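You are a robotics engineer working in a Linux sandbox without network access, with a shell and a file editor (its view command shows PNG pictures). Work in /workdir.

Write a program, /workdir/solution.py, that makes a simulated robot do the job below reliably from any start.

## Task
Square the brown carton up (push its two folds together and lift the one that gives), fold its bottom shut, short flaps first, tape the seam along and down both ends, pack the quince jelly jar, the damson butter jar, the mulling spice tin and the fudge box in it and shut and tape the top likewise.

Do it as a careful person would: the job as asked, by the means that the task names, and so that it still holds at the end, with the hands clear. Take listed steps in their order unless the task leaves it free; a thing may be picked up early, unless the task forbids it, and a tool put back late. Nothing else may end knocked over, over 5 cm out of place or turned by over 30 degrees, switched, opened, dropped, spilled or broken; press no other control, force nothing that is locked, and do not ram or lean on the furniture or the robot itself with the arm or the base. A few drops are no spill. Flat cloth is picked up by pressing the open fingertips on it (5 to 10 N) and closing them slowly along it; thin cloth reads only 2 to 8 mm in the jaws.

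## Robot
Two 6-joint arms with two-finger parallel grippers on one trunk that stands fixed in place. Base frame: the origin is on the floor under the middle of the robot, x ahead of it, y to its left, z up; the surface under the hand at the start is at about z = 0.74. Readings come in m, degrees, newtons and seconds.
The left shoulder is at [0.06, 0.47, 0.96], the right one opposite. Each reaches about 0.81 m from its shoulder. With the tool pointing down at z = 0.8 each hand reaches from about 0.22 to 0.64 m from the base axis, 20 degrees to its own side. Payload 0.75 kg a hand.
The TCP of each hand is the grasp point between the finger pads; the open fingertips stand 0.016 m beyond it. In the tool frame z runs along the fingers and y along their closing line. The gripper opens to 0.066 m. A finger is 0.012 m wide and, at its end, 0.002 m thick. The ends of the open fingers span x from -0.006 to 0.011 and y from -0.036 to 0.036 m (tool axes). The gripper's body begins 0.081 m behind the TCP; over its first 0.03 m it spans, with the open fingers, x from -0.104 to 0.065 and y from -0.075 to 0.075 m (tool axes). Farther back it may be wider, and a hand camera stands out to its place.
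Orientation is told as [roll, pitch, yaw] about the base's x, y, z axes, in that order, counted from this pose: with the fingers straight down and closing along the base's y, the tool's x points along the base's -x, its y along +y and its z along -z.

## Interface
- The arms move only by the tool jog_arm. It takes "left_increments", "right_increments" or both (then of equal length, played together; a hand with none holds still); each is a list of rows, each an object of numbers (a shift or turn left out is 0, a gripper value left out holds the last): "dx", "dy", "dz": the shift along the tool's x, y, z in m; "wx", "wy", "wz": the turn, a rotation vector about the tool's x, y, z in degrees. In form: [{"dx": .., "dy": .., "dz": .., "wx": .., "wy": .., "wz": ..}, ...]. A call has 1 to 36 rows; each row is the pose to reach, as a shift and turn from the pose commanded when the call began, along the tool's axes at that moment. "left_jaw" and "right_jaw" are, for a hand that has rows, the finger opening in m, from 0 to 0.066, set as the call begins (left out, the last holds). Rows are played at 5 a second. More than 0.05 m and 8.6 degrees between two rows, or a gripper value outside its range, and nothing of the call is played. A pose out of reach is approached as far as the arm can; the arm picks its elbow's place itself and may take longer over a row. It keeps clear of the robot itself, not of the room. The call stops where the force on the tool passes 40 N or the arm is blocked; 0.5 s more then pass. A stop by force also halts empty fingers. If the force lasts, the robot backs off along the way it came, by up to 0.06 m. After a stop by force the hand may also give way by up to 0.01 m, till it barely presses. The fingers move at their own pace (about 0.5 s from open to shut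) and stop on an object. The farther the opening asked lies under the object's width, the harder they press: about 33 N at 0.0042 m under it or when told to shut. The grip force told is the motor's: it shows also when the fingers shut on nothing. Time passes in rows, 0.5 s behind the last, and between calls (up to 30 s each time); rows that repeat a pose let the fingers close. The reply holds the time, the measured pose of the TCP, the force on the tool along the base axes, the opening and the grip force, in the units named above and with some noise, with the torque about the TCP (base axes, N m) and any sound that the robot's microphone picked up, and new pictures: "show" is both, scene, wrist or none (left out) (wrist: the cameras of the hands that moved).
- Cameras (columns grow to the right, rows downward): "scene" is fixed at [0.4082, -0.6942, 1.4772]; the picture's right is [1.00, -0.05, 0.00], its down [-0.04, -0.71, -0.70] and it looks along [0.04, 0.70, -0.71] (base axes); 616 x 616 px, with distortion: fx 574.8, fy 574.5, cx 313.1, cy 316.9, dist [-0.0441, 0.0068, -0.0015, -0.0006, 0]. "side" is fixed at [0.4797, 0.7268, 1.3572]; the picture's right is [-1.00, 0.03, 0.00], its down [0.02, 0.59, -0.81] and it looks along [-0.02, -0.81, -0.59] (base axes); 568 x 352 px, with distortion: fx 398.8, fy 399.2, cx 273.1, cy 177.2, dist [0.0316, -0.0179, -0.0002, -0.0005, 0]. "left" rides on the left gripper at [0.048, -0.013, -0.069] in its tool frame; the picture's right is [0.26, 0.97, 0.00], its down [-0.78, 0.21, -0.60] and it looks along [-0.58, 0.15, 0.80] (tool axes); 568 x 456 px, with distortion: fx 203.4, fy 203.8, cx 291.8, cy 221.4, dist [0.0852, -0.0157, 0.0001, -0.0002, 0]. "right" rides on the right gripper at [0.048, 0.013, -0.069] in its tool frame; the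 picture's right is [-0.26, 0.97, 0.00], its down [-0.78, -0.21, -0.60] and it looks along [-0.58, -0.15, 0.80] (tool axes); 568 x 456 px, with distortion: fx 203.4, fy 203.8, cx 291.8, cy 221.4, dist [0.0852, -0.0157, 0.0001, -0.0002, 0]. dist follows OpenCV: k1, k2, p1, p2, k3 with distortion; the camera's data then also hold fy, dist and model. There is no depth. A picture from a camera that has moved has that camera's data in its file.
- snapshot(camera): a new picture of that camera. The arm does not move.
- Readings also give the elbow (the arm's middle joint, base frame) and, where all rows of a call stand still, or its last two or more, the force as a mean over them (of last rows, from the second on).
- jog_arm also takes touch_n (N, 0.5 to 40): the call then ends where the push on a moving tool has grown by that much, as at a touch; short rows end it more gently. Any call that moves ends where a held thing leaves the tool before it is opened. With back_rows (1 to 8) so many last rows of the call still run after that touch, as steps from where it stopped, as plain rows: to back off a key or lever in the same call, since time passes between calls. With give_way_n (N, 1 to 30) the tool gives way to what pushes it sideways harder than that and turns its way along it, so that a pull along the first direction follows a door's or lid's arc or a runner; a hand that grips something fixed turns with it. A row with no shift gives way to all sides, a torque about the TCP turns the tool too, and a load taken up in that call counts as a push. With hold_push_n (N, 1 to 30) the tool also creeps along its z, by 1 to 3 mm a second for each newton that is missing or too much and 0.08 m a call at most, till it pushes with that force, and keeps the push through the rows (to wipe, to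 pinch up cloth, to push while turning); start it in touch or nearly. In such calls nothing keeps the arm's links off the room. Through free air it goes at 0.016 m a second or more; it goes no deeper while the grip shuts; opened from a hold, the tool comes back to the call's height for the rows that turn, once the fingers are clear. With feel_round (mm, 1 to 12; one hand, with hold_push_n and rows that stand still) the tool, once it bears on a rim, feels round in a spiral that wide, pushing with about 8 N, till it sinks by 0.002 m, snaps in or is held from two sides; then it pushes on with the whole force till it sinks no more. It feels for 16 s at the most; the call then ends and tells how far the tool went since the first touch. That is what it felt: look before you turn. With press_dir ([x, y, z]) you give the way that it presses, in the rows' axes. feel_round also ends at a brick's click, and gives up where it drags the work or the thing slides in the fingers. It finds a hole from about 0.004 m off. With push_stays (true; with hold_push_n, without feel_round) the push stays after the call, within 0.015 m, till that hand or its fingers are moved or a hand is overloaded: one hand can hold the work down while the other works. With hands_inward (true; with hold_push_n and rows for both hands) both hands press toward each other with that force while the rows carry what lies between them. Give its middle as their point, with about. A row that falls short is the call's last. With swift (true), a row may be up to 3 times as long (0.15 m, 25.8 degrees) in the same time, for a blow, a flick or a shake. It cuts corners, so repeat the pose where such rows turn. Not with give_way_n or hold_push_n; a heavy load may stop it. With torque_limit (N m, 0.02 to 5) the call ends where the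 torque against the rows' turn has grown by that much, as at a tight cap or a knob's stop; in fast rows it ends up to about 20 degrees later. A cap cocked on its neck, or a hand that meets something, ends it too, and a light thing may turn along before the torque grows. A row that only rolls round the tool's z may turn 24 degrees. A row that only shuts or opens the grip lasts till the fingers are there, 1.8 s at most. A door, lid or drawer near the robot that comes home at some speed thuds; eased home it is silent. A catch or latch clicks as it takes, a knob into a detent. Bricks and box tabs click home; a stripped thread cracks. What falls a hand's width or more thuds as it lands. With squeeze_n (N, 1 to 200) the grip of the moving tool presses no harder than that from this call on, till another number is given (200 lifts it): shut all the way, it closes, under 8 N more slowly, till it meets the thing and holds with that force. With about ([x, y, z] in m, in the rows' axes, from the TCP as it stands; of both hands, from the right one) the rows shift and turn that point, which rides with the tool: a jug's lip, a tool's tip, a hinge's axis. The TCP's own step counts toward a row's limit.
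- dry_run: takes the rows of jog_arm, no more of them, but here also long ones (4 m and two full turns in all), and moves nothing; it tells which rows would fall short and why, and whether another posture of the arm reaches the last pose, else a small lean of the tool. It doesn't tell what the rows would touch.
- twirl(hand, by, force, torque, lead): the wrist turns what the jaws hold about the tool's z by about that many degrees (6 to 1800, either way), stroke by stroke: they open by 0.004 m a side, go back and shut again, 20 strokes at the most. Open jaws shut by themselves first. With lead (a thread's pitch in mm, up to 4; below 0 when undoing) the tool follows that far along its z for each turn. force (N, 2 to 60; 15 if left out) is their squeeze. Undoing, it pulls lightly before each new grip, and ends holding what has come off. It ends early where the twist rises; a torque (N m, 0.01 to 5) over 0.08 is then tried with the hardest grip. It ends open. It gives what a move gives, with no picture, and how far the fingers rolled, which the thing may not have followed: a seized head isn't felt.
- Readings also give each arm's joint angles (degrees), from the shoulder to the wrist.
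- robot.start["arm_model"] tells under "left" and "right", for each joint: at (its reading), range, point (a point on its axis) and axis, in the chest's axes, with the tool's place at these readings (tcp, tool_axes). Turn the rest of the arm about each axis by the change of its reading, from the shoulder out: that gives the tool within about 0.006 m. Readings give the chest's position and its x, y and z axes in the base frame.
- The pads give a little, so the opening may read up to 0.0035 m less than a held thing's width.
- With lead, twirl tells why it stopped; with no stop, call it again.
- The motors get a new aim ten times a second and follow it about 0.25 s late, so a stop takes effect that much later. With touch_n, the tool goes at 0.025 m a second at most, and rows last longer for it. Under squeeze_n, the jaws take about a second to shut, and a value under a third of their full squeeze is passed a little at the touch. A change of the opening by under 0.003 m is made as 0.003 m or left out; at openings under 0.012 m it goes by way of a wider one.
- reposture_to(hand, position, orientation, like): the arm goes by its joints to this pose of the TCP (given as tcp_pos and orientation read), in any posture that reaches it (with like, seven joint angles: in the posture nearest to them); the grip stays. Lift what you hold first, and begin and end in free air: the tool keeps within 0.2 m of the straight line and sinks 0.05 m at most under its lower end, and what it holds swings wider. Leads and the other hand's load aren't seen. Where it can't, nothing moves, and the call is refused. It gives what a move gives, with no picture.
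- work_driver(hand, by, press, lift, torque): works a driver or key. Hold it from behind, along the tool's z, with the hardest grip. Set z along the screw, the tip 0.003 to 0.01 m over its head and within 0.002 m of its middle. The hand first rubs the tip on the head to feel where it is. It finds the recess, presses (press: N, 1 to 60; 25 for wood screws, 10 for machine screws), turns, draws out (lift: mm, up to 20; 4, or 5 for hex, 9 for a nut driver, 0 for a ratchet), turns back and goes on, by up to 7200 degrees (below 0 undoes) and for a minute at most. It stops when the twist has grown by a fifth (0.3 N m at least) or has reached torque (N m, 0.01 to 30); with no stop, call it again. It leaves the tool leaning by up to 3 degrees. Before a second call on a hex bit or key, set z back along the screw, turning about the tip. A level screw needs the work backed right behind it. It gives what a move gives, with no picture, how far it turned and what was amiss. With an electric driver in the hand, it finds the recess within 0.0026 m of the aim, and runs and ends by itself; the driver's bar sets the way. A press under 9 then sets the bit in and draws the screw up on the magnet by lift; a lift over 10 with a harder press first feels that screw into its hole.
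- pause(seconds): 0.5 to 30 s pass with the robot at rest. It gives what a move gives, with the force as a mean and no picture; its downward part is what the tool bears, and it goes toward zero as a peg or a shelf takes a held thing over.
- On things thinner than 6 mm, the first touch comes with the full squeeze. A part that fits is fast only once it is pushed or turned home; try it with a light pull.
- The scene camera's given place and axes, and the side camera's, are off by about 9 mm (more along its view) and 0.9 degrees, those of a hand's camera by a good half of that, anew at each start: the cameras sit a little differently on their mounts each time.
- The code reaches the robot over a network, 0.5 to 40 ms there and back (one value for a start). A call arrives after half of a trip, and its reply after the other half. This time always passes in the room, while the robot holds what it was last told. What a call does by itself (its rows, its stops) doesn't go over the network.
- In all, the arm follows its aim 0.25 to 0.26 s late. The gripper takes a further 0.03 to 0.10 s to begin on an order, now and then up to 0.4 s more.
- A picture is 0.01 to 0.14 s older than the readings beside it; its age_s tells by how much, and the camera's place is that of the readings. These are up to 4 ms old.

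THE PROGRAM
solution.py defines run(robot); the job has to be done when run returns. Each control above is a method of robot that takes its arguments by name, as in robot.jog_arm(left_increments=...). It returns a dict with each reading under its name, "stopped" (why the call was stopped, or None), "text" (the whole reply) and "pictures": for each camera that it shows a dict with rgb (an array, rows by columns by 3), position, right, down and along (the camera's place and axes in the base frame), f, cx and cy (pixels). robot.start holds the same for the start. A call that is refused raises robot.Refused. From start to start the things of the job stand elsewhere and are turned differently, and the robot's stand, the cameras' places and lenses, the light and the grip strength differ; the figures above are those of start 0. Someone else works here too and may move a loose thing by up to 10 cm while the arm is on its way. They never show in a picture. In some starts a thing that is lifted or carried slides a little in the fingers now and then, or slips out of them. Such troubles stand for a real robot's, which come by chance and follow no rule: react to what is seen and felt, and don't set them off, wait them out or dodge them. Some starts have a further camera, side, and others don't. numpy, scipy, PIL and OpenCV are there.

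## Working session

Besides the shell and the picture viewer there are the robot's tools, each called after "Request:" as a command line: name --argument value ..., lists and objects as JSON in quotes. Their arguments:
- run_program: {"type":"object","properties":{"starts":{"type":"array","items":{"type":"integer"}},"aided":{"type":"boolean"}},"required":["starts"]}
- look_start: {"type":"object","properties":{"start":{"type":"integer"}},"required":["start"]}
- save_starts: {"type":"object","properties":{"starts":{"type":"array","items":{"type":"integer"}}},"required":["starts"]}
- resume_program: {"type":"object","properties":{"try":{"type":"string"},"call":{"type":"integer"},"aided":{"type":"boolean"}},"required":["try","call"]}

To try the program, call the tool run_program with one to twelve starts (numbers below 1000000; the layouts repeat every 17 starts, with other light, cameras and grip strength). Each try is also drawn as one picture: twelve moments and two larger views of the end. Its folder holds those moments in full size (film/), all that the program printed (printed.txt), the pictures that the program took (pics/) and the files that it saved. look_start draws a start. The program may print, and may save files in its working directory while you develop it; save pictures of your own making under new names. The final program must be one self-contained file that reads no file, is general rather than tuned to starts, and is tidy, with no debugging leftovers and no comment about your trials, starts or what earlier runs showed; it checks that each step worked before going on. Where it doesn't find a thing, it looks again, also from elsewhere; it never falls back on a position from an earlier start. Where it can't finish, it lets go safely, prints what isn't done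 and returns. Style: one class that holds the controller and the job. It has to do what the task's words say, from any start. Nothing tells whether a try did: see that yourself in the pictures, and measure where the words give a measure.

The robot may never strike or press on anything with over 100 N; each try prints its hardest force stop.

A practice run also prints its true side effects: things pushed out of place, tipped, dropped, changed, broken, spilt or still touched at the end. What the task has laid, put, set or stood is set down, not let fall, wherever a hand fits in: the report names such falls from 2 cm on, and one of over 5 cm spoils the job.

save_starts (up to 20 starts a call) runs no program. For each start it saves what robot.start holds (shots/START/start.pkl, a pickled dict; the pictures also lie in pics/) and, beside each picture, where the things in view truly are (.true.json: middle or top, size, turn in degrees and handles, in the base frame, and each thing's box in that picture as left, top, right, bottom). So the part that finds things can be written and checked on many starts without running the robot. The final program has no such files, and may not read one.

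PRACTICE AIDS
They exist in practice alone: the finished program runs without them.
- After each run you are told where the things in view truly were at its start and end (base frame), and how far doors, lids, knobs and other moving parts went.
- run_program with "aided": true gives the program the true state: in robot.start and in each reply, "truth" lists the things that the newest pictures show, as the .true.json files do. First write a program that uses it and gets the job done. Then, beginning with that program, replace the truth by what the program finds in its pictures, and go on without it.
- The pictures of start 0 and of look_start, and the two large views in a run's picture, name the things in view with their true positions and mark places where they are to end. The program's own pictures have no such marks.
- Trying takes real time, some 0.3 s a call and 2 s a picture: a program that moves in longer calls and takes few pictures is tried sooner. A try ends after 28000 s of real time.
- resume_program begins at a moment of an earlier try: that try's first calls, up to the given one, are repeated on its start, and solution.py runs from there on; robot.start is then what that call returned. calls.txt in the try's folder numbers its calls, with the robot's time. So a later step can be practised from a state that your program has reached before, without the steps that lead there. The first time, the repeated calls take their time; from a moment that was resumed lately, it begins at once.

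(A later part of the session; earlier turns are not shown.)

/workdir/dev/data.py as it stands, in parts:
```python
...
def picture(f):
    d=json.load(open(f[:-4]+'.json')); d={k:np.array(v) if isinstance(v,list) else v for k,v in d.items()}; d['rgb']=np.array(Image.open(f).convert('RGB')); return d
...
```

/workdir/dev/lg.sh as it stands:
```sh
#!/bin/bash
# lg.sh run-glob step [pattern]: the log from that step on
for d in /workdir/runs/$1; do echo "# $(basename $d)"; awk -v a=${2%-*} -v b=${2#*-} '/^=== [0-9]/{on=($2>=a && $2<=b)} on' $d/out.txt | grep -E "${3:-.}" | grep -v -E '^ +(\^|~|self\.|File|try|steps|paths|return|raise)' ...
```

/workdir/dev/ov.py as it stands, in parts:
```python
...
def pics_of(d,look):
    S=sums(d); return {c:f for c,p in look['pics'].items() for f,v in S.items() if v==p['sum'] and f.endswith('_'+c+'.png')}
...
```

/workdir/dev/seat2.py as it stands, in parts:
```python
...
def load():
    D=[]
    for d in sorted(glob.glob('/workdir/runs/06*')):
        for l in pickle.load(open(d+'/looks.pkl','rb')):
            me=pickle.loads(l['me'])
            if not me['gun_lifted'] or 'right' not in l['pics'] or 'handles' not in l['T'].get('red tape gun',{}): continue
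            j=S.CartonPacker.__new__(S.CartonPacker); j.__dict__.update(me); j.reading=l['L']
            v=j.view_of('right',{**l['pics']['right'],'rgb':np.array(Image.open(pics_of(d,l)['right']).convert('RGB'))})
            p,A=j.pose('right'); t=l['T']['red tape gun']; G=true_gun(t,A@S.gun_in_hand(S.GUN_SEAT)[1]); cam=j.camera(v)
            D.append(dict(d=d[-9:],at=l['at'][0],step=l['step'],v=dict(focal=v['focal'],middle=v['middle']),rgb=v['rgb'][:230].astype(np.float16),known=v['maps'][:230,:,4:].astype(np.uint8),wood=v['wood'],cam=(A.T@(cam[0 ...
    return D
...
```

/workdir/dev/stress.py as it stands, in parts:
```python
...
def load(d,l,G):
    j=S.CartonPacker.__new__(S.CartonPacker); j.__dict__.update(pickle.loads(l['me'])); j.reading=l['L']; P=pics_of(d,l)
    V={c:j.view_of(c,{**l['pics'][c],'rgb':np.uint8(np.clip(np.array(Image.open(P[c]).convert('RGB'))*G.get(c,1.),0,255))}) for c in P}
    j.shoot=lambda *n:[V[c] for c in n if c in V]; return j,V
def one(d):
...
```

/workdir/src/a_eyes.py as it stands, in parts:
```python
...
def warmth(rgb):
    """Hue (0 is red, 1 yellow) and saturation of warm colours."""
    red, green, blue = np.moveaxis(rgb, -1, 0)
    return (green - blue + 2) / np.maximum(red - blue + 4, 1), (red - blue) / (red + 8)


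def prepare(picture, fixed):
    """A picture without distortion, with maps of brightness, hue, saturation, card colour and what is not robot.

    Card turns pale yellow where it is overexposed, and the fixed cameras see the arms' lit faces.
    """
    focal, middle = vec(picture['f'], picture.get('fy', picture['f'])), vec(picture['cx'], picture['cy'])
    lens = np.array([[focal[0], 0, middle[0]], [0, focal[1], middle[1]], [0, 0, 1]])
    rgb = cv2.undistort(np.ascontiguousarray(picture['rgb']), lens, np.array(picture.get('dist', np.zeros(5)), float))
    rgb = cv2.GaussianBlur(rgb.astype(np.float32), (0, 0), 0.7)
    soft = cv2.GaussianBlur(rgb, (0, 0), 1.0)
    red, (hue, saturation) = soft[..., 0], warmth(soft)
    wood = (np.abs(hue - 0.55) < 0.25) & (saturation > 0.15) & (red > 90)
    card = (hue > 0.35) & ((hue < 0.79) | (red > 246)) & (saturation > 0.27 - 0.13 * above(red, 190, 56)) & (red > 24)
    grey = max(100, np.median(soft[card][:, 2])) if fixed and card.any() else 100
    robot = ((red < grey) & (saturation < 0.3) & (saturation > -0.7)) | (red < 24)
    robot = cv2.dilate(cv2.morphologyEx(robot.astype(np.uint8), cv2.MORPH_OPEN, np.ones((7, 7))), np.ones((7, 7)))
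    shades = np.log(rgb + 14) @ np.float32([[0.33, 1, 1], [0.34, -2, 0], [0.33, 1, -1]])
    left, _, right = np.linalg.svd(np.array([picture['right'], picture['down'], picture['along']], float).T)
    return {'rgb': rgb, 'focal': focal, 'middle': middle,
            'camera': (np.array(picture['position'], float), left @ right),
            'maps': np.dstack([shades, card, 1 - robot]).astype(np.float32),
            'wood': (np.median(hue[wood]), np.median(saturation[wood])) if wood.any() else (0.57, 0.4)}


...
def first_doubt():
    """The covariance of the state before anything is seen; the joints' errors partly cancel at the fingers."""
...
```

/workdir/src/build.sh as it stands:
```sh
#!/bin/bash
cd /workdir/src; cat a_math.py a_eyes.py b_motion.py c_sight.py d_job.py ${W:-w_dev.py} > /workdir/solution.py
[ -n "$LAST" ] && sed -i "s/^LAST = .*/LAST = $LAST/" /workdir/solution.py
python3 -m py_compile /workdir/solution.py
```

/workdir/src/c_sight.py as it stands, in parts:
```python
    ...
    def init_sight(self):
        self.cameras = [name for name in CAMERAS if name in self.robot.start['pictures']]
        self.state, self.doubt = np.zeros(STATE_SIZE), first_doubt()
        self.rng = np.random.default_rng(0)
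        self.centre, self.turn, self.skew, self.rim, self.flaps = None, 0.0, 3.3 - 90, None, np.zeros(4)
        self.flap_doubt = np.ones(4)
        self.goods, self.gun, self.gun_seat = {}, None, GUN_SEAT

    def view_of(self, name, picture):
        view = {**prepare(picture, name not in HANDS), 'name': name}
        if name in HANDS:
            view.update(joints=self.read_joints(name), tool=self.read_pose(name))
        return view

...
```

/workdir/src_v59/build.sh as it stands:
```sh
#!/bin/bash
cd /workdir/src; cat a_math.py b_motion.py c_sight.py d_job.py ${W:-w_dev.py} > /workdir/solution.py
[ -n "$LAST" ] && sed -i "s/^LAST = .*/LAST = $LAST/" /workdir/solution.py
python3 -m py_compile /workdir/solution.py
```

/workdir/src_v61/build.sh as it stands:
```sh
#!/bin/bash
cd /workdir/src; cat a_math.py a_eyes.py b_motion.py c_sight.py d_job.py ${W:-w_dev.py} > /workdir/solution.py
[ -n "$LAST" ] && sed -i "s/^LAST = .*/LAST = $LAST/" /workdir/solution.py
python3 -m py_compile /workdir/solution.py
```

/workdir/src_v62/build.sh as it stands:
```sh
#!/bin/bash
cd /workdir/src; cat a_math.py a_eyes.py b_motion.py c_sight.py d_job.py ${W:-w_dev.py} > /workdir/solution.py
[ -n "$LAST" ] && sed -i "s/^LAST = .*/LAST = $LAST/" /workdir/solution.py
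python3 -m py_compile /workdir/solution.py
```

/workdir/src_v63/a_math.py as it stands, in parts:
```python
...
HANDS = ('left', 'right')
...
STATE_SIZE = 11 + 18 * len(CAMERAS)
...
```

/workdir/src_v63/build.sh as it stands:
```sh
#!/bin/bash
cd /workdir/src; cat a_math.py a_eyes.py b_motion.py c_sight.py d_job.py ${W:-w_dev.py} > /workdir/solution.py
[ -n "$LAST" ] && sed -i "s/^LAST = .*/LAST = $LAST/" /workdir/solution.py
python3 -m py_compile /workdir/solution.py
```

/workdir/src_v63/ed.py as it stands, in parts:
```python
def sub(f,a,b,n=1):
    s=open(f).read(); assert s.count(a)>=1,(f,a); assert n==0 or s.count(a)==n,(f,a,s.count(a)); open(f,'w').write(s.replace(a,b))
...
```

View /workdir/runs/063_start207/film/10_72s.png

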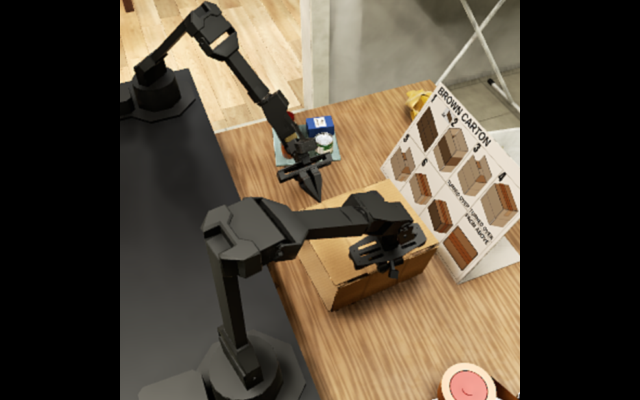

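```bash
cd /workdir/src; python3 - <<'EOF'
from ed import *
sub('a_eyes.py','''def prepare(picture, fixed):''','''def exposure_gain(picture):
    """The factor that brings a dark camera's view of the table to the usual brightness."""
    rgb = cv2.blur(picture['rgb'].astype(np.float32), (3, 3))
    hue, saturation = warmth(rgb)
    wood = (np.abs(hue - 0.57) < 0.22) & (saturation > 0.27) & (rgb[..., 0] > 24)
    return float(np.clip(120 / np.percentile(rgb[wood][:, 2], 75), 1, 2)) if wood.mean() > 0.02 else 1.0


def prepare(picture, gain, fixed):''')
sub('a_eyes.py',"rgb = cv2.GaussianBlur(rgb.astype(np.float32), (0, 0), 0.7)","rgb = cv2.GaussianBlur(np.minimum(gain * rgb.astype(np.float32), 255), (0, 0), 0.7)")
sub('c_sight.py',"prepare(picture, name not in HANDS)","prepare(picture, self.gains[name], name not in HANDS)")
sub('c_sight.py',"""        self.state, self.doubt = np.zeros(STATE_SIZE), first_doubt()
""","""        self.gains = {name: exposure_gain(self.robot.start['pictures'][name]) for name in self.cameras}
        self.state, self.doubt = np.zeros(STATE_SIZE), first_doubt()
""")
sub('../dev/stress.py',"j.reading=l['L']; P=pics_of(d,l)\n","j.reading=l['L']; P=pics_of(d,l)\n    j.gains={c:S.exposure_gain({'rgb':np.clip(np.array(Image.open(f'{d}/pics/000_{c}.png').convert('RGB'))*G.get(c,1.),0,255)}) for c in P}\n")
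EOF
grep -n "gain" a_eyes.py | head; bash build.sh; cd ../dev; python3 stress.py '062*' see_goods,see_good,see_packed,see_gun left 0;  python3 stress.py '062*' see_goods,see_good,see_packed,see_gun left,right,scene,side 65; python3 stress.py '062*' see_carton left 0 3
```

```text
50:def exposure_gain(picture):
58:def prepare(picture, gain, fixed):
66:    rgb = cv2.GaussianBlur(np.minimum(gain * rgb.astype(np.float32), 255), (0, 0), 0.7)
142:def best_shift(gain, odds, rng, draws=2500):
143:    """Searches for the standard normal z under which the pieces, shifted by gain @ z, lie best on edges."""
144:    _, sizes, ways = np.linalg.svd(gain, full_matrices=False)
145:    sizes, ways = sizes[:14] / np.sqrt(len(gain)), ways[:14]
146:    gain, trials = gain @ ways.T, rng.normal(size=(3 * draws, len(ways)))
150:        scores = np.sqrt(blur / 1.6) * pick(table, trials @ gain.T).sum(axis=1) - np.sum(trials ** 2, axis=1)
234:    """Weights for the colour inside an outline against that round it, and for edges along it."""
119 [1] G1.58e1,1.31e1,1.22e4,1.58e4 g1.56e5 g1.52e1 g1.56e2 f1.99e1 f1.88e2 Pf1.59 s1.82e3 s1.72e3 Ps1.57 q1.86e2 q1.74e1 Pq1.84 d1.94e1 d1.96e1 Pd1.53 g1.61e2 g1.57e2
120 [1] G1.37e1,1.17e4,1.17e2,1.47e3 g1.51e4 g1.62e8 g1.58e10 f1.80e4 f1.86e5 Pf1.61 s1.84e5 s1.86e4 Ps1.81 q1.92e6 q1.87e7 Pq1.74 d1.91e5 d1.94e5 Pd1.82 g1.61e8 g1.65e8 g1.61e9
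121 [1] G1.50e1,1.32e3,1.56e3,1.69e4 g1.45e8 g1.60e2 g1.60e2 f1.38e3 f1.47e3 Pf1.50 s1.63e6 s1.80e5 Ps1.57 q2.02e3 q1.89e4 Pq1.83 d2.13e4 d2.08e4 Pd1.72 g1.64e2 g1.56e2
122 [1] G1.35e1,1.26e2,1.43e1,1.59e1 g1.40e7 g1.59e10 g1.55e10 f1.80e4 f1.88e4 Pf1.59 s1.47e5 s1.43e4 Ps1.99 q1.45e3 q1.43e4 Pq1.57 d1.93e2 d1.92e4 Pd1.44 g1.57e9 g1.55e11
123 [1] G1.53e4,1.19e4,1.28e7,1.39e6 g1.49e6 g1.59e4 g1.60e4 f1.94e1 f1.78e1 Pf1.68 s1.65e3 s1.55e1 Ps1.95 q1.73e2 q1.61e2 Pq1.67 d1.64e3 d1.94e2 Pd1.74 g1.62e3 g1.57e4
125 [1] G1.13e3,1.16e3,1.10e5,0.87e3 g1.56e3 g1.56e2 g1.49e4 f1.72e2 f1.61e1 Pf1.50 s1.68e4 s1.59e3 Ps2.02 q1.70e1 q1.69e2 Pq1.86 d1.75e1 d1.69e2 Pd1.43 g1.58e3 g1.46e3
127 [1] G1.49e2,1.13e3,1.17e5,1.67e3 g1.52e5 g1.64e1 g1.58e2 f1.98e2 f1.87e1 Pf1.68 s1.69e3 s1.65e2 Ps1.98 q1.87e3 q1.94e1 Pq1.77 d1.60e1 d1.98e1 Pd1.52 g1.63e1 g1.55e2
129 [1] G1.48e5,1.33e4,1.16e5,1.74e7 g1.36e6 g1.59e4 g1.53e4 f1.93e7 f1.72e8 Pf1.62 s1.93e8 s1.82e8 Ps1.55 q1.84e9 q1.78e9 Pq1.81 d1.95e9 d1.47e9 Pd1.75 g1.59e5 g1.52e6
130 [1] G1.34e1,1.14e1,1.21e3,1.32e1 g1.19e6 g1.64e6 g1.32e5 f1.85e7 f1.82e7 Pf1.55 s1.51e3 s1.47e4 Ps2.06 q1.63e4 q1.56e5 Pq1.71 d1.96e4 d1.59e6 Pd1.72 g1.58e5 g1.53e5
131 [1] G1.44e12,1.28e13,1.10e7,1.41e11 g0.98e3 g1.56e4 g1.26e4 f1.85e2 f1.79e1 Pf1.60 s1.44e3 s1.80e1 Ps1.78 q1.59e2 q1.57e5 Pq1.83 d1.68e4 d1.38e3 Pd1.47 g1.52e5 g1.32e3
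132 [1] G1.44e6,1.21e6,1.37e5,1.52e5 g1.47e4 g1.61e4 g1.60e3 f1.93e2 f1.84e2 Pf1.63 s1.89e2 s1.81e1 Ps1.58 q1.85e3 q1.83e4 Pq1.89 d1.91e3 d1.94e3 Pd1.66 g1.62e5 g1.51e3
133 [1] G1.67e1,1.45e2,1.52e2,1.86e3 g1.46e5 g1.51e10 g1.39e11 f1.59e5 f1.74e3 Pf1.40 s1.49e6 s1.49e3 Ps1.90 q1.60e5 q1.46e4 Pq1.73 d2.00e3 d1.89e2 Pd1.81 g1.56e8 g1.45e9
119 [0.76 0.73 0.8  0.7 ] G1.59e1,1.32e1,1.23e4,1.58e4 g1.56e5 g1.52e1 g1.57e2 f1.99e1 f1.88e2 Pf1.59 s1.82e3 s1.73e3 Ps1.58 q1.87e2 q1.75e1 Pq1.84 d1.94e1 d1.96e1 Pd1.54 g1.61e2 g1.57e2
120 [0.59 0.59 0.68 0.58] G1.37e1,1.17e4,1.17e2,1.48e3 g1.51e5 g1.62e8 g1.58e10 f1.78e4 f1.84e4 Pf1.60 s1.85e5 s1.85e4 Ps1.68 q1.90e6 q1.86e7 Pq1.74 d1.90e5 d1.94e5 Pd1.82 g1.61e8 g1.65e8 g1.61e9
121 [0.53 0.65 0.66 0.71] G1.44e1,1.33e3,1.57e3,1.68e4 g1.45e8 g1.60e2 g1.61e2 f1.34e3 f1.30e3 Pf1.49 s1.62e6 s1.79e5 Ps1.55 q2.02e3 q1.88e4 Pq1.83 d2.01e4 d2.08e4 Pd1.68 g1.64e2 g1.56e2
122 [0.53 0.52 0.51 0.51] G1.36e1,1.23e2,1.36e1,1.60e1 g1.40e7 g1.59e10 g1.55e10 f1.40e5 f1.77e4 Pf1.50 s1.48e5 s1.41e4 Ps1.95 q1.27e3 q1.32e3 Pq1.52 d1.93e2 d1.92e4 Pd1.44 g1.57e9 g1.54e11
123 [0.58 0.52 0.48 0.56] G1.38e4,1.07e4,1.10e7,1.38e6 g1.49e6 g1.59e4 g1.60e4 f1.95e1 f1.78e1 Pf1.66 s1.67e3 s1.69e1 Ps1.94 q1.53e2 q1.54e2 Pq1.65 d1.64e3 d1.94e2 Pd1.74 g1.62e3 g1.57e4
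125 [0.53 0.59 0.52 0.59] G0.94e3,1.14e3,1.00e5,0.86e3 g1.56e3 g1.57e2 g1.49e4 f1.73e2 f1.54e1 Pf1.39 s1.44e4 s1.46e3 Ps1.98 q1.42e2 q1.42e2 Pq1.83 d1.75e1 d1.69e2 Pd1.44 g1.58e3 g1.47e3
127 [0.64 0.6  0.59 0.63] G1.50e2,1.14e3,1.18e5,1.67e3 g1.53e5 g1.64e1 g1.58e2 f1.98e2 f1.88e1 Pf1.68 s1.73e3 s1.70e2 Ps1.95 q1.89e3 q1.94e1 Pq1.77 d1.63e1 d2.00e1 Pd1.57 g1.63e1 g1.55e2
129 [0.69 0.64 0.76 0.6 ] G1.47e5,1.33e4,1.16e5,1.74e7 g1.36e6 g1.60e4 g1.54e4 f1.91e7 f1.72e8 Pf1.55 s1.93e8 s1.83e8 Ps1.44 q1.84e9 q1.78e9 Pq1.80 d1.96e9 d1.49e9 Pd1.75 g1.59e5 g1.52e6
130 [0.56 0.57 0.59 0.58] G1.34e1,1.15e1,1.20e3,1.32e1 g1.20e6 g1.64e6 g1.32e5 f1.76e7 f1.78e7 Pf1.52 s1.50e3 s1.29e4 Ps2.04 q1.57e4 q1.52e6 Pq1.66 d1.96e4 d1.58e6 Pd1.72 g1.58e5 g1.53e5
131 [0.71 0.71 0.64 0.7 ] G1.44e12,1.29e13,1.11e7,1.41e11 g0.98e3 g1.56e4 g1.26e4 f1.86e2 f1.79e1 Pf1.63 s1.46e3 s1.80e1 Ps1.77 q1.60e2 q1.58e5 Pq1.82 d1.69e4 d1.39e3 Pd1.48 g1.53e5 g1.32e3
132 [0.61 0.66 0.61 0.71] G1.46e6,1.21e6,1.37e5,1.53e5 g1.47e4 g1.61e4 g1.60e3 f1.93e2 f1.84e2 Pf1.59 s1.89e2 s1.81e1 Ps1.57 q1.86e3 q1.83e4 Pq1.88 d1.91e3 d1.94e3 Pd1.66 g1.62e5 g1.51e3
133 [0.59 0.56 0.64 0.55] G1.68e1,1.41e2,1.51e2,1.85e3 g1.46e5 g1.51e10 g1.39e11 f1.57e5 f1.79e3 Pf1.36 s1.48e6 s1.48e3 Ps1.89 q1.54e5 q1.44e4 Pq1.71 d1.99e3 d1.89e2 Pd1.81 g1.56e8 g1.45e9
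119 [1] 0/279 0/281 0/266 0/186 0/100 0/224 0/120 0/194 0/131 0/174 0/278 0/148
120 [1] 0/329 0/183 0/205 0/157 0/158 0/269 0/216 0/265 0/190 0/227 0/227 0/145
121 [1] 0/250 0/208 0/140 0/136 0/204 0/187 0/228 0/212 0/204 0/134 0/194 0/159 0/213 0/137 0/173 0/151 0/129
122 [1] 0/288 0/179 0/191 0/119 0/113 0/227 0/250 0/204 0/231 0/136 0/129
123 [1] 0/285 4/263 0/310 0/182 0/146 0/157 0/194 1/143 0/236 0/117 0/151
125 [1] 0/193 0/221 0/243 0/172 0/254 0/213 0/188 0/224 0/247 0/179 0/203 0/300 0/173
127 [1] 1/187 0/255 0/174 0/132 0/220 0/140 0/132 0/116 0/160 0/85 0/96 0/166 0/186 0/126
129 [1] 0/420 0/277 0/336 0/129 0/159 0/224 0/226 0/199 0/229 0/182 0/203 0/268 0/174
130 [1] 0/302 0/277 0/233 0/177 0/239 0/222 0/192 0/251 0/190 0/237 0/196 0/166
131 [1] 0/307 0/224 0/240 0/142 0/130 0/213 0/236 0/215 1/253 0/177
132 [1] 0/531 0/368 0/264 0/100 0/223 0/231 0/164 0/260 0/279 0/145 0/150 0/136 0/134
133 [1] 0/225 0/211 0/109 0/136 0/191 0/124 0/206 0/181 0/204 0/104 0/154
```

```bash
cd /workdir/dev; python3 seat2.py "[dict(h0=.28,more=1)]"; mv seats.pkl seats_old.pkl; sed -i "s|j.reading=l\['L'\]$|j.reading=l['L']; j.gains={'right':S.exposure_gain({'rgb':np.array(Image.open(d+'/pics/000_right.png').convert('RGB'))})}|; s|glob.glob('/workdir/runs/06\*')|glob.glob('/workdir/runs/06[0-2]*')|" seat2.py; python3 seat2.py "[dict(h0=.28,more=1)]"; cd ../src; LAST=3 bash build.sh
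```

```text
{'h0': 0.28, 'more': 1} mean [   0.5    1.7   -0.5 -114.7] sd [ 2.4  3.9  4.1 14.4] check w 0.5 4.6 fun [-73. -69. -68.] worst [-16. -16. -15.   8.   8.]
{'h0': 0.28, 'more': 1} mean [   0.5    1.7   -0.6 -115.4] sd [ 2.3  3.8  4.  14.4] check w 0.7 3.8 fun [-74. -72. -69.] worst [-16. -14. -12.   8.   9.]
```

Request:
run_program --starts '[207,210,211,347]' --aided true

```text
start 207: the program ran to its end; ended at 75 s after 62 calls; force stops 1, the hardest at 44 N; side effects: none; picture: runs/067_start207/film.png
truly, at the start (base frame, m): brown carton middle [0.37, -0.19, 0.742], turned -90.0 degrees; quince jelly jar middle [0.373, 0.185, 0.784], turned 82.0 degrees; brown carton inside top [0.325, -0.19, 0.818], turned -90.0 degrees; damson butter jar middle [0.395, 0.272, 0.784], turned 82.0 degrees; mulling spice tin middle [0.47, 0.161, 0.773], turned 68.0 degrees; fudge box middle [0.492, 0.248, 0.766], turned 79.0 degrees; brown carton left wall middle [0.37, -0.155, 0.748], turned to 2.0 degrees (shut 90.0, open 0.0); brown carton left top flap middle [0.455, -0.155, 0.748], turned to 0.0 degrees (shut 90.0, open 0.0); brown carton left bottom flap middle [0.285, -0.155, 0.748], turned to 0.0 degrees (shut 90.0, open 0.0); brown carton front top flap middle [0.459, -0.19, 0.742], turned to 0.0 degrees (shut 90.0, open 0.0); brown carton front bottom flap middle [0.281, -0.19, 0.742], turned to 0.0 degrees (shut 90.0, open 0.0); brown carton back wall middle [0.37, -0.34, 0.751], turned to 178.0 degrees (shut 90.0, open 0.0); brown carton back top flap middle [0.459, -0.34, 0.751], turned to 0.0 degrees (shut 90.0, open 0.0); brown carton back bottom flap middle [0.281, -0.34, 0.751], turned to 0.0 degrees (shut 90.0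, open 0.0); brown carton right wall middle [0.37, -0.375, 0.744], turned to 2.0 degrees (shut 90.0, open 0.0); brown carton right top flap middle [0.455, -0.375, 0.744], turned to -0.0 degrees (shut 90.0, open 0.0)
truly, at the end (base frame, m): brown carton middle [0.398, -0.221, 0.742], turned -86.0 degrees; quince jelly jar middle [0.373, 0.185, 0.784], turned 82.0 degrees; damson butter jar middle [0.395, 0.272, 0.784], turned 82.0 degrees; mulling spice tin middle [0.47, 0.161, 0.773], turned 68.0 degrees; fudge box middle [0.492, 0.248, 0.766], turned 79.0 degrees; brown carton back wall middle [0.4, -0.247, 0.893], turned to 100.2 degrees (shut 90.0, open 0.0); brown carton back bottom flap middle [0.311, -0.254, 0.893], turned to 0.1 degrees (shut 90.0, open 0.0); brown carton left wall middle [0.391, -0.123, 0.818], turned to 79.9 degrees (shut 90.0, open 0.0); brown carton right wall middle [0.407, -0.346, 0.817], turned to 79.9 degrees (shut 90.0, open 0.0); brown carton back top flap middle [0.488, -0.241, 0.893], turned to 0.1 degrees (shut 90.0, open 0.0); brown carton right bottom flap middle [0.322, -0.352, 0.817], turned to -0.0 degrees (shut 90.0, open 0.0); brown carton left bottom flap middle [0.306, -0.129, 0.818], turned to 0.0 degrees (shut 90.0, open 0.0); brown carton left top flap middle [0.476, -0.117, 0.818], turned to 0.0 degrees (shut 90.0, open 0.0); brown carton right top flap middle [0.492, -0.34, 0.817], turned to -0.0 degrees (shut 90.0, open 0.0); brown carton front bottom flap middle [0.309, -0.228, 0.742], turned to 0.9 degrees (shut 90.0, open 0.0); brown carton front top flap middle [0.487, -0.215, 0.742], turned to 0.1 degrees (shut 90.0, open 0.0)
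truly, parts that move: brown carton left wall turns from 90 (shut) to 0 (open) degrees: 2 at the start, 2 to 135 on the way, 79.9 at the end; brown carton left top flap turns from 90 (shut) to 0 (open) degrees: 0 at the start, 0 to 0 on the way, 0 at the end; brown carton left bottom flap turns from 90 (shut) to 0 (open) degrees: 0 at the start, 0 to 0 on the way, 0 at the end; brown carton front top flap turns from 90 (shut) to 0 (open) degrees: 0 at the start, 0 to 0.1 on the way, 0.1 at the end; brown carton front bottom flap turns from 90 (shut) to 0 (open) degrees: 0 at the start, 0 to 0.9 on the way, 0.9 at the end; brown carton back wall turns from 90 (shut) to 0 (open) degrees: 178 at the start, 45 to 178 on the way, 100.2 at the end; brown carton back top flap turns from 90 (shut) to 0 (open) degrees: 0 at the start, 0 to 0.1 on the way, 0.1 at the end; brown carton back bottom flap turns from 90 (shut) to 0 (open) degrees: 0 at the start, 0 to 0.1 on the way, 0.1 at the end

start 210: the program ran to its end; ended at 167 s after 138 calls; force stops 0; side effects: gift carton back bottom is still touched; gift carton front bottom is still touched; picture: runs/067_start210/film.png
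truly, at the start (base frame, m): brown carton middle [0.37, -0.14, 0.742], turned -90.0 degrees; quince jelly jar middle [0.354, 0.187, 0.784], turned -173.0 degrees; brown carton inside top [0.325, -0.14, 0.818], turned -90.0 degrees; damson butter jar middle [0.264, 0.185, 0.784], turned -173.0 degrees; mulling spice tin middle [0.352, 0.287, 0.773], turned 173.0 degrees; fudge box middle [0.262, 0.285, 0.766], turned -176.0 degrees; brown carton left wall middle [0.37, -0.105, 0.748], turned to 2.0 degrees (shut 90.0, open 0.0); brown carton left bottom flap middle [0.285, -0.105, 0.748], turned to 0.0 degrees (shut 90.0, open 0.0); brown carton front bottom flap middle [0.281, -0.14, 0.742], turned to 0.0 degrees (shut 90.0, open 0.0); brown carton left top flap middle [0.455, -0.105, 0.748], turned to 0.0 degrees (shut 90.0, open 0.0); brown carton front top flap middle [0.459, -0.14, 0.742], turned to 0.0 degrees (shut 90.0, open 0.0); preserves board middle [0.308, 0.236, 0.744], turned -179.0 degrees; brown carton back wall middle [0.37, -0.29, 0.751], turned to 178.0 degrees (shut 90.0, open 0.0); brown carton back bottom flap middle [0.281, -0.29, 0.751], turned to 0.0 degrees (shut 90.0, open 0.0); brown carton back top flap middle [0.459, -0.29, 0.751], turned to 0.0 degrees (shut 90.0, open 0.0); brown carton right wall middle [0.37, -0.325, 0.744], turned to 2.0 degrees (shut 90.0, open 0.0)
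truly, at the end (base frame, m): brown carton middle [0.361, -0.199, 0.866], turned -18.0 degrees; brown carton inside top [0.385, -0.126, 0.911], turned -18.0 degrees; damson butter jar middle [0.264, 0.185, 0.784], turned -173.0 degrees; brown carton front bottom flap middle [0.373, -0.163, 0.918], turned to 89.1 degrees (shut 90.0, open 0.0); brown carton back bottom flap middle [0.402, -0.091, 0.917], turned to 90.3 degrees (shut 90.0, open 0.0); brown carton left bottom flap middle [0.317, -0.105, 0.913], turned to 90.0 degrees (shut 90.0, open 0.0); brown carton right bottom flap middle [0.458, -0.148, 0.913], turned to 90.0 degrees (shut 90.0, open 0.0); brown carton left wall middle [0.281, -0.092, 0.866], turned to 87.8 degrees (shut 90.0, open 0.0); brown carton right wall middle [0.494, -0.161, 0.866], turned to 87.8 degrees (shut 90.0, open 0.0); brown carton front top flap middle [0.362, -0.197, 0.778], turned to 3.1 degrees (shut 90.0, open 0.0); brown carton left top flap middle [0.281, -0.092, 0.781], turned to 0.0 degrees (shut 90.0, open 0.0); brown carton right top flap middle [0.494, -0.161, 0.781], turned to -0.0 degrees (shut 90.0, open 0.0); carton leaflet middle [0.7, -0.109, 0.873], turned -77.0 degrees; preserves board middle [0.308, 0.236, 0.744], turned -179.0 degrees
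truly, parts that move: brown carton left wall turns from 90 (shut) to 0 (open) degrees: 2 at the start, 2 to 135 on the way, 87.8 at the end; brown carton left bottom flap turns from 90 (shut) to 0 (open) degrees: 0 at the start, 0 to 104.9 on the way, 90 at the end; brown carton front bottom flap turns from 90 (shut) to 0 (open) degrees: 0 at the start, -4.3 to 90.3 on the way, 89.1 at the end; brown carton left top flap turns from 90 (shut) to 0 (open) degrees: 0 at the start, 0 to 0 on the way, 0 at the end; brown carton front top flap turns from 90 (shut) to 0 (open) degrees: 0 at the start, -0.1 to 5.9 on the way, 3.1 at the end; brown carton back wall turns from 90 (shut) to 0 (open) degrees: 178 at the start, 45 to 178 on the way, 92.2 at the end; brown carton back bottom flap turns from 90 (shut) to 0 (open) degrees: 0 at the start, -0.7 to 90.3 on the way, 90.3 at the end; brown carton back top flap turns from 90 (shut) to 0 (open) degrees: 0 at the start, 0 to 2 on the way, 0.1 at the end

start 211: the program ran to its end; ended at 158 s after 138 calls; force stops 0; side effects: gift carton back bottom is still touched; gift carton front bottom is still touched; picture: runs/067_start211/film.png
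truly, at the start (base frame, m): brown carton middle [0.47, -0.09, 0.742], turned -90.0 degrees; quince jelly jar middle [0.573, 0.348, 0.784], turned -101.0 degrees; brown carton inside top [0.425, -0.09, 0.818], turned -90.0 degrees; damson butter jar middle [0.547, 0.262, 0.784], turned -101.0 degrees; mulling spice tin middle [0.477, 0.376, 0.773], turned -115.0 degrees; fudge box middle [0.452, 0.29, 0.766], turned -104.0 degrees; brown carton left bottom flap middle [0.385, -0.055, 0.748], turned to 0.0 degrees (shut 90.0, open 0.0); brown carton front bottom flap middle [0.381, -0.09, 0.742], turned to 0.0 degrees (shut 90.0, open 0.0); brown carton left wall middle [0.47, -0.055, 0.748], turned to 2.0 degrees (shut 90.0, open 0.0); brown carton back bottom flap middle [0.381, -0.24, 0.751], turned to 0.0 degrees (shut 90.0, open 0.0); brown carton left top flap middle [0.555, -0.055, 0.748], turned to 0.0 degrees (shut 90.0, open 0.0); brown carton front top flap middle [0.559, -0.09, 0.742], turned to 0.0 degrees (shut 90.0, open 0.0); brown carton back wall middle [0.47, -0.24, 0.751], turned to 178.0 degrees (shut 90.0, open 0.0); brown carton right bottom flap middle [0.385, -0.275, 0.744], turned to -0.0 degrees (shut 90.0, open 0.0); preserves board middle [0.512, 0.319, 0.744], turned -107.0 degrees; brown carton right wall middle [0.47, -0.275, 0.744], turned to 2.0 degrees (shut 90.0, open 0.0)
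truly, at the end (base frame, m): brown carton middle [0.383, -0.202, 0.866], turned -18.0 degrees; quince jelly jar middle [0.573, 0.348, 0.784], turned -101.0 degrees; brown carton inside top [0.406, -0.129, 0.911], turned -18.0 degrees; damson butter jar middle [0.547, 0.262, 0.784], turned -101.0 degrees; mulling spice tin middle [0.477, 0.376, 0.773], turned -115.0 degrees; fudge box middle [0.452, 0.29, 0.766], turned -104.0 degrees; brown carton front bottom flap middle [0.394, -0.166, 0.917], turned to 89.5 degrees (shut 90.0, open 0.0); brown carton left bottom flap middle [0.339, -0.108, 0.913], turned to 90.0 degrees (shut 90.0, open 0.0); brown carton back bottom flap middle [0.424, -0.094, 0.917], turned to 90.3 degrees (shut 90.0, open 0.0); brown carton right bottom flap middle [0.48, -0.152, 0.913], turned to 90.0 degrees (shut 90.0, open 0.0); brown carton back wall middle [0.436, -0.058, 0.866], turned to 92.2 degrees (shut 90.0, open 0.0); brown carton left wall middle [0.303, -0.095, 0.866], turned to 87.8 degrees (shut 90.0, open 0.0); brown carton right wall middle [0.515, -0.165, 0.866], turned to 87.8 degrees (shut 90.0, open 0.0); brown carton front top flap middle [0.383, -0.2, 0.778], turned to 3.2 degrees (shut 90.0, open 0.0); brown carton left top flap middle [0.303, -0.095, 0.781], turned to 0.0 degrees (shut 90.0, open 0.0); brown carton back top flap middle [0.436, -0.058, 0.778], turned to -0.2 degrees (shut 90.0, open 0.0)
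truly, parts that move: brown carton left bottom flap turns from 90 (shut) to 0 (open) degrees: 0 at the start, 0 to 107.1 on the way, 90 at the end; brown carton front bottom flap turns from 90 (shut) to 0 (open) degrees: 0 at the start, -5.3 to 90.3 on the way, 89.5 at the end; brown carton left wall turns from 90 (shut) to 0 (open) degrees: 2 at the start, 2 to 135 on the way, 87.8 at the end; brown carton back bottom flap turns from 90 (shut) to 0 (open) degrees: 0 at the start, -1.5 to 90.3 on the way, 90.3 at the end; brown carton left top flap turns from 90 (shut) to 0 (open) degrees: 0 at the start, 0 to 0 on the way, 0 at the end; brown carton front top flap turns from 90 (shut) to 0 (open) degrees: 0 at the start, -0.2 to 4.6 on the way, 3.2 at the end; brown carton back wall turns from 90 (shut) to 0 (open) degrees: 178 at the start, 45 to 178 on the way, 92.2 at the end; brown carton right bottom flap turns from 90 (shut) to 0 (open) degrees: -0 at the start, -0 to 107.4 on the way, 90 at the end

start 347: the program ran to its end; ended at 158 s after 139 calls; force stops 0; side effects: gift carton back bottom is still touched; gift carton front bottom is still touched; picture: runs/067_start347/film.png
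truly, at the start (base frame, m): brown carton middle [0.47, -0.09, 0.742], turned -90.0 degrees; quince jelly jar middle [0.573, 0.348, 0.784], turned -101.0 degrees; brown carton inside top [0.425, -0.09, 0.818], turned -90.0 degrees; damson butter jar middle [0.547, 0.262, 0.784], turned -101.0 degrees; mulling spice tin middle [0.477, 0.376, 0.773], turned -115.0 degrees; fudge box middle [0.452, 0.29, 0.766], turned -104.0 degrees; preserves board middle [0.512, 0.319, 0.744], turned -107.0 degrees; brown carton left bottom flap middle [0.385, -0.055, 0.748], turned to 0.0 degrees (shut 90.0, open 0.0); brown carton front bottom flap middle [0.381, -0.09, 0.742], turned to 0.0 degrees (shut 90.0, open 0.0); brown carton back bottom flap middle [0.381, -0.24, 0.751], turned to 0.0 degrees (shut 90.0, open 0.0); brown carton left wall middle [0.47, -0.055, 0.748], turned to 2.0 degrees (shut 90.0, open 0.0); brown carton right bottom flap middle [0.385, -0.275, 0.744], turned to -0.0 degrees (shut 90.0, open 0.0); brown carton back wall middle [0.47, -0.24, 0.751], turned to 178.0 degrees (shut 90.0, open 0.0); brown carton left top flap middle [0.555, -0.055, 0.748], turned to 0.0 degrees (shut 90.0, open 0.0); brown carton right wall middle [0.47, -0.275, 0.744], turned to 2.0 degrees (shut 90.0, open 0.0); brown carton front top flap middle [0.559, -0.09, 0.742], turned to 0.0 degrees (shut 90.0, open 0.0)
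truly, at the end (base frame, m): brown carton middle [0.375, -0.203, 0.866], turned -20.0 degrees; quince jelly jar middle [0.573, 0.348, 0.784], turned -101.0 degrees; brown carton inside top [0.401, -0.131, 0.911], turned -20.0 degrees; damson butter jar middle [0.547, 0.262, 0.784], turned -101.0 degrees; mulling spice tin middle [0.477, 0.376, 0.773], turned -115.0 degrees; fudge box middle [0.452, 0.29, 0.766], turned -104.0 degrees; brown carton front bottom flap middle [0.388, -0.167, 0.918], turned to 88.7 degrees (shut 90.0, open 0.0); brown carton left bottom flap middle [0.334, -0.108, 0.913], turned to 90.0 degrees (shut 90.0, open 0.0); brown carton back bottom flap middle [0.419, -0.096, 0.917], turned to 90.3 degrees (shut 90.0, open 0.0); brown carton right bottom flap middle [0.474, -0.155, 0.913], turned to 90.0 degrees (shut 90.0, open 0.0); brown carton left wall middle [0.299, -0.093, 0.866], turned to 87.9 degrees (shut 90.0, open 0.0); brown carton back wall middle [0.432, -0.06, 0.866], turned to 92.1 degrees (shut 90.0, open 0.0); brown carton right wall middle [0.509, -0.169, 0.866], turned to 87.9 degrees (shut 90.0, open 0.0); brown carton front top flap middle [0.376, -0.201, 0.778], turned to 2.8 degrees (shut 90.0, open 0.0); brown carton left top flap middle [0.299, -0.093, 0.781], turned to 0.0 degrees (shut 90.0, open 0.0); brown carton back top flap middle [0.432, -0.06, 0.778], turned to -0.1 degrees (shut 90.0, open 0.0)
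truly, parts that move: brown carton left bottom flap turns from 90 (shut) to 0 (open) degrees: 0 at the start, 0 to 107.2 on the way, 90 at the end; brown carton front bottom flap turns from 90 (shut) to 0 (open) degrees: 0 at the start, -5.7 to 90.3 on the way, 88.7 at the end; brown carton back bottom flap turns from 90 (shut) to 0 (open) degrees: 0 at the start, -0.8 to 90.3 on the way, 90.3 at the end; brown carton left wall turns from 90 (shut) to 0 (open) degrees: 2 at the start, 2 to 135 on the way, 87.9 at the end; brown carton right bottom flap turns from 90 (shut) to 0 (open) degrees: -0 at the start, -0 to 107.9 on the way, 90 at the end; brown carton back wall turns from 90 (shut) to 0 (open) degrees: 178 at the start, 45 to 178 on the way, 92.1 at the end; brown carton left top flap turns from 90 (shut) to 0 (open) degrees: 0 at the start, 0 to 0 on the way, 0 at the end; brown carton right wall turns from 90 (shut) to 0 (open) degrees: 2 at the start, 2 to 135 on the way, 87.9 at the end
```

```bash
cd /workdir/dev; W=220 ./lg.sh 067_start207 1 | tail -32; W=220 ./lg.sh "06[27]_start*" 1 "raise_walls" | grep -B1 -E "^#" | grep -v '^--' | cut -c1-200; grep -h -E "LOST|BAD|RETRY|STOP" ../runs/067*/out.txt | cut -c1-200
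```

```text
 see#4 ag[73 160 56 4] 5.6s [399 -140] A-1 sk-88 ERR[-1 0 0 0]
[31] push_folds:1058 C(400,-140,742) y-91 t0 th2 |l e=[2 0 2] F=[-6 8 6] w=0 |r e=[1 0 0] F=[0 2 5] w=0
[32] push_folds:1059 C(400,-140,742) y-91 t0 th2 |l e=[2 0 3] F=[-3 4 4] w=0 |r e=[1 -1 -1] F=[2 0 5] w=0
[33] push_folds:1059 C(400,-140,742) y-91 t0 th2 |l e=[1 -1 1] F=[-7 10 6] w=0 |r e=[0 -1 -1] F=[-3 0 5] w=0
[34] push_folds:1059 C(400,-140,742) y-91 t0 th2 |l e=[0 0 1] F=[-8 10 6] w=0 |r e=[-1 -1 -1] F=[-7 1 6] w=0
[35] push_folds:1059 C(400,-140,742) y-91 t0 th2 |l e=[0 -1 2] F=[-7 8 5] w=0 |r e=[-1 0 0] F=[-7 0 7] w=0
[36] push_folds:1059 C(400,-140,742) y-91 t0 th2 |l e=[1 -1 5] F=[-10 14 11] w=0 |r e=[0 -1 3] F=[-14 0 19] w=0
[37] push_folds:1059 C(400,-140,742) y-91 t0 th2 |l e=[1 -2 8] F=[-12 16 16] w=0
[38] push_folds:1063 C(400,-140,742) y-91 t0 th2 |l e=[0 1 -1] F=[-2 3 -7] w=0 |r e=[-1 0 0] F=[4 0 -6] w=0
[39] push_folds:1064 C(400,-143,742) y-91 t0 th2 |l e=[0 1 1] F=[-11 14 6] w=0 |r e=[0 -2 0] F=[9 -3 -8] w=0
[40] push_folds:1067 C(400,-144,742) y-91 t0 th2 |r e=[2 -1 0] F=[7 -4 -5] w=0
[41] push_folds:1067 C(400,-143,742) y-91 t0 th2 |r e=[3 -7 -1] F=[8 -11 -5] w=0
[42] push_folds:1067 C(402,-142,742) y-90 t0 th2 |r e=[5 -12 -1] F=[7 -17 -6] w=0
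[43] push_folds:1067 C(404,-141,742) y-90 t0 th2 |r e=[7 -16 -1] F=[8 -21 -3] w=0
[44] push_folds:1067 C(405,-140,742) y-89 t0 th2 |r e=[8 -21 -1] F=[8 -26 -5] w=0
[45] push_folds:1067 C(408,-138,742) y-89 t0 th2 |r e=[11 -25 -1] F=[9 -32 -3] w=0
[46] push_folds:1080 C(409,-137,742) y-89 t0 th31 |r e=[7 -11 1] F=[1 -14 -4] w=0
[47] raise_walls:1113 C(406,-135,744) y-88 t1 th68 |l e=[1 10 -12] F=[-2 8 -10] w=0 |r e=[3 -6 2] F=[-9 -10 4] w=0
[48] raise_walls:1113 C(405,-183,757) y-87 t8 th90 |l e=[2 5 -10] F=[11 -12 -11] w=0 |r e=[3 -3 9] F=[-11 -10 11] w=0
[49] raise_walls:1113 C(409,-190,742) y-85 t0 th120 |l e=[-1 0 -3] F=[10 -12 -11] w=0 |r e=[2 6 8] F=[8 11 7] w=0
[50] raise_walls:1115 C(410,-194,742) y-85 t0 th126 |l e=[-1 0 -3] F=[9 -13 -10] w=0 |r e=[2 2 7] F=[7 7 4] w=0
[51] raise_walls:1115 C(410,-194,742) y-85 t0 th130 |l e=[-1 0 -2] F=[9 -12 -11] w=0 |r e=[2 0 8] F=[2 2 6] w=0
[52] raise_walls:1115 C(412,-195,742) y-85 t0 th135 |l e=[1 2 -4] F=[9 -10 -12] w=0 |r e=[3 2 6] F=[-10 -9 7] w=0
[53] raise_walls:1115 C(415,-190,742) y-85 t0 th135 |l e=[1 2 -5] F=[10 -11 -12] w=0 |r e=[6 -1 12] F=[-11 -14 17] w=0
[54] raise_walls:1120 C(401,-224,742) y-85 t0 th81 |l e=[0 0 0] F=[-2 1 0] w=0 |r e=[0 0 0] F=[-4 -4 4] w=0 STOP stopped in row 10 (right hand): the force on the tool passed its limit at 44 N (the readin
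=== FAILED in work
 left=[left_pose(max(angle, 110)) for angle in angles])
RuntimeError: the right arm was blocked
[59] back_off:987 C(398,-221,742) y-86 t0 th82 |r e=[5 3 5] F=[-9 -4 -1] w=66
[60] back_off:989 C(398,-221,742) y-86 t0 th80 |r e=[4 2 4] F=[1 1 -6] w=66
[61] back_off:987 C(398,-221,742) y-86 t0 th80 |l e=[2 -2 11] F=[7 -9 -9] w=66
[62] back_off:989 C(398,-221,742) y-86 t0 th80 |l e=[3 2 10] F=[-2 2 -7] w=66
# 062_start119
[56] raise_walls:1070 C(443,-156,742) y-94 t0 th61 |l e=[0 2 -1] F=[-8 8 4] w=0 |r e=[2 2 1] F=[10 4 -1] w=0
# 062_start120
[41] raise_walls:1070 C(418,-153,742) y-88 t0 th64 |l e=[1 -1 1] F=[-9 10 6] w=0 |r e=[1 1 -1] F=[13 3 -3] w=0
# 062_start121
[55] raise_walls:1070 C(428,-210,742) y-95 t0 th64 |l e=[1 0 1] F=[-10 11 6] w=0 |r e=[1 1 2] F=[10 2 -2] w=0
# 062_start122
[56] raise_walls:1070 C(399,-205,742) y-90 t0 th65 |l e=[3 0 0] F=[-8 11 5] w=0 |r e=[0 1 0] F=[12 1 -4] w=0
# 062_start123
[53] raise_walls:1070 C(396,-120,742) y-87 t0 th62 |l e=[2 0 0] F=[-8 8 6] w=0 |r e=[0 1 0] F=[16 5 -2] w=0
# 062_start125
[53] raise_walls:1070 C(392,-184,742) y-88 t0 th65 |l e=[0 0 0] F=[-9 10 5] w=0 |r e=[0 2 2] F=[9 1 -1] w=0
# 062_start127
[55] raise_walls:1070 C(419,-222,742) y-86 t0 th64 |l e=[1 -1 1] F=[-8 11 7] w=0 |r e=[0 1 5] F=[3 0 1] w=0
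# 062_start129
[54] raise_walls:1070 C(400,-266,742) y-92 t0 th63 |l e=[0 -1 1] F=[-7 11 5] w=0 |r e=[-1 2 -1] F=[-9 2 0] w=0
# 062_start130
[55] raise_walls:1070 C(427,-63,742) y-90 t0 th63 |l e=[1 0 -1] F=[-6 6 4] w=0 |r e=[1 1 1] F=[12 7 -1] w=0
# 062_start131
[53] raise_walls:1070 C(403,-224,742) y-88 t0 th64 |l e=[1 0 0] F=[-8 10 5] w=0 |r e=[2 1 5] F=[4 0 1] w=0
# 062_start132
[55] raise_walls:1070 C(400,-271,742) y-88 t0 th61 |l e=[1 -1 0] F=[-8 14 7] w=0 |r e=[3 1 2] F=[-6 1 1] w=0
# 062_start133
[56] raise_walls:1070 C(433,-163,742) y-95 t0 th61 |l e=[-1 1 -1] F=[-10 9 5] w=0 |r e=[2 1 1] F=[11 4 0] w=0
# 067_start207
[54] raise_walls:1120 C(401,-224,742) y-85 t0 th81 |l e=[0 0 0] F=[-2 1 0] w=0 |r e=[0 0 0] F=[-4 -4 4] w=0 STOP stopped in row 10 (right hand): the force on the tool passed its limit at 44 N (the rea
# 067_start210
[53] raise_walls:1120 C(401,-181,742) y-88 t0 th66 |l e=[0 0 -1] F=[-8 10 6] w=0 |r e=[2 0 2] F=[12 2 -3] w=0
# 067_start211
[53] raise_walls:1120 C(435,-97,742) y-93 t0 th67 |l e=[0 0 -2] F=[-7 6 4] w=0 |r e=[1 2 -1] F=[12 5 -2] w=0
# 067_start347
[54] raise_walls:1120 t=69.7 C(401,-224,742) y-85 t0 th81 |l e=[0 0 0] F=[-2  1  0] w=0 |r e=[0 0 0] F=[-4 -4  4] w=0 STOP stopped in row 10 (right hand): the force on the tool passed its limit at 44 
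```

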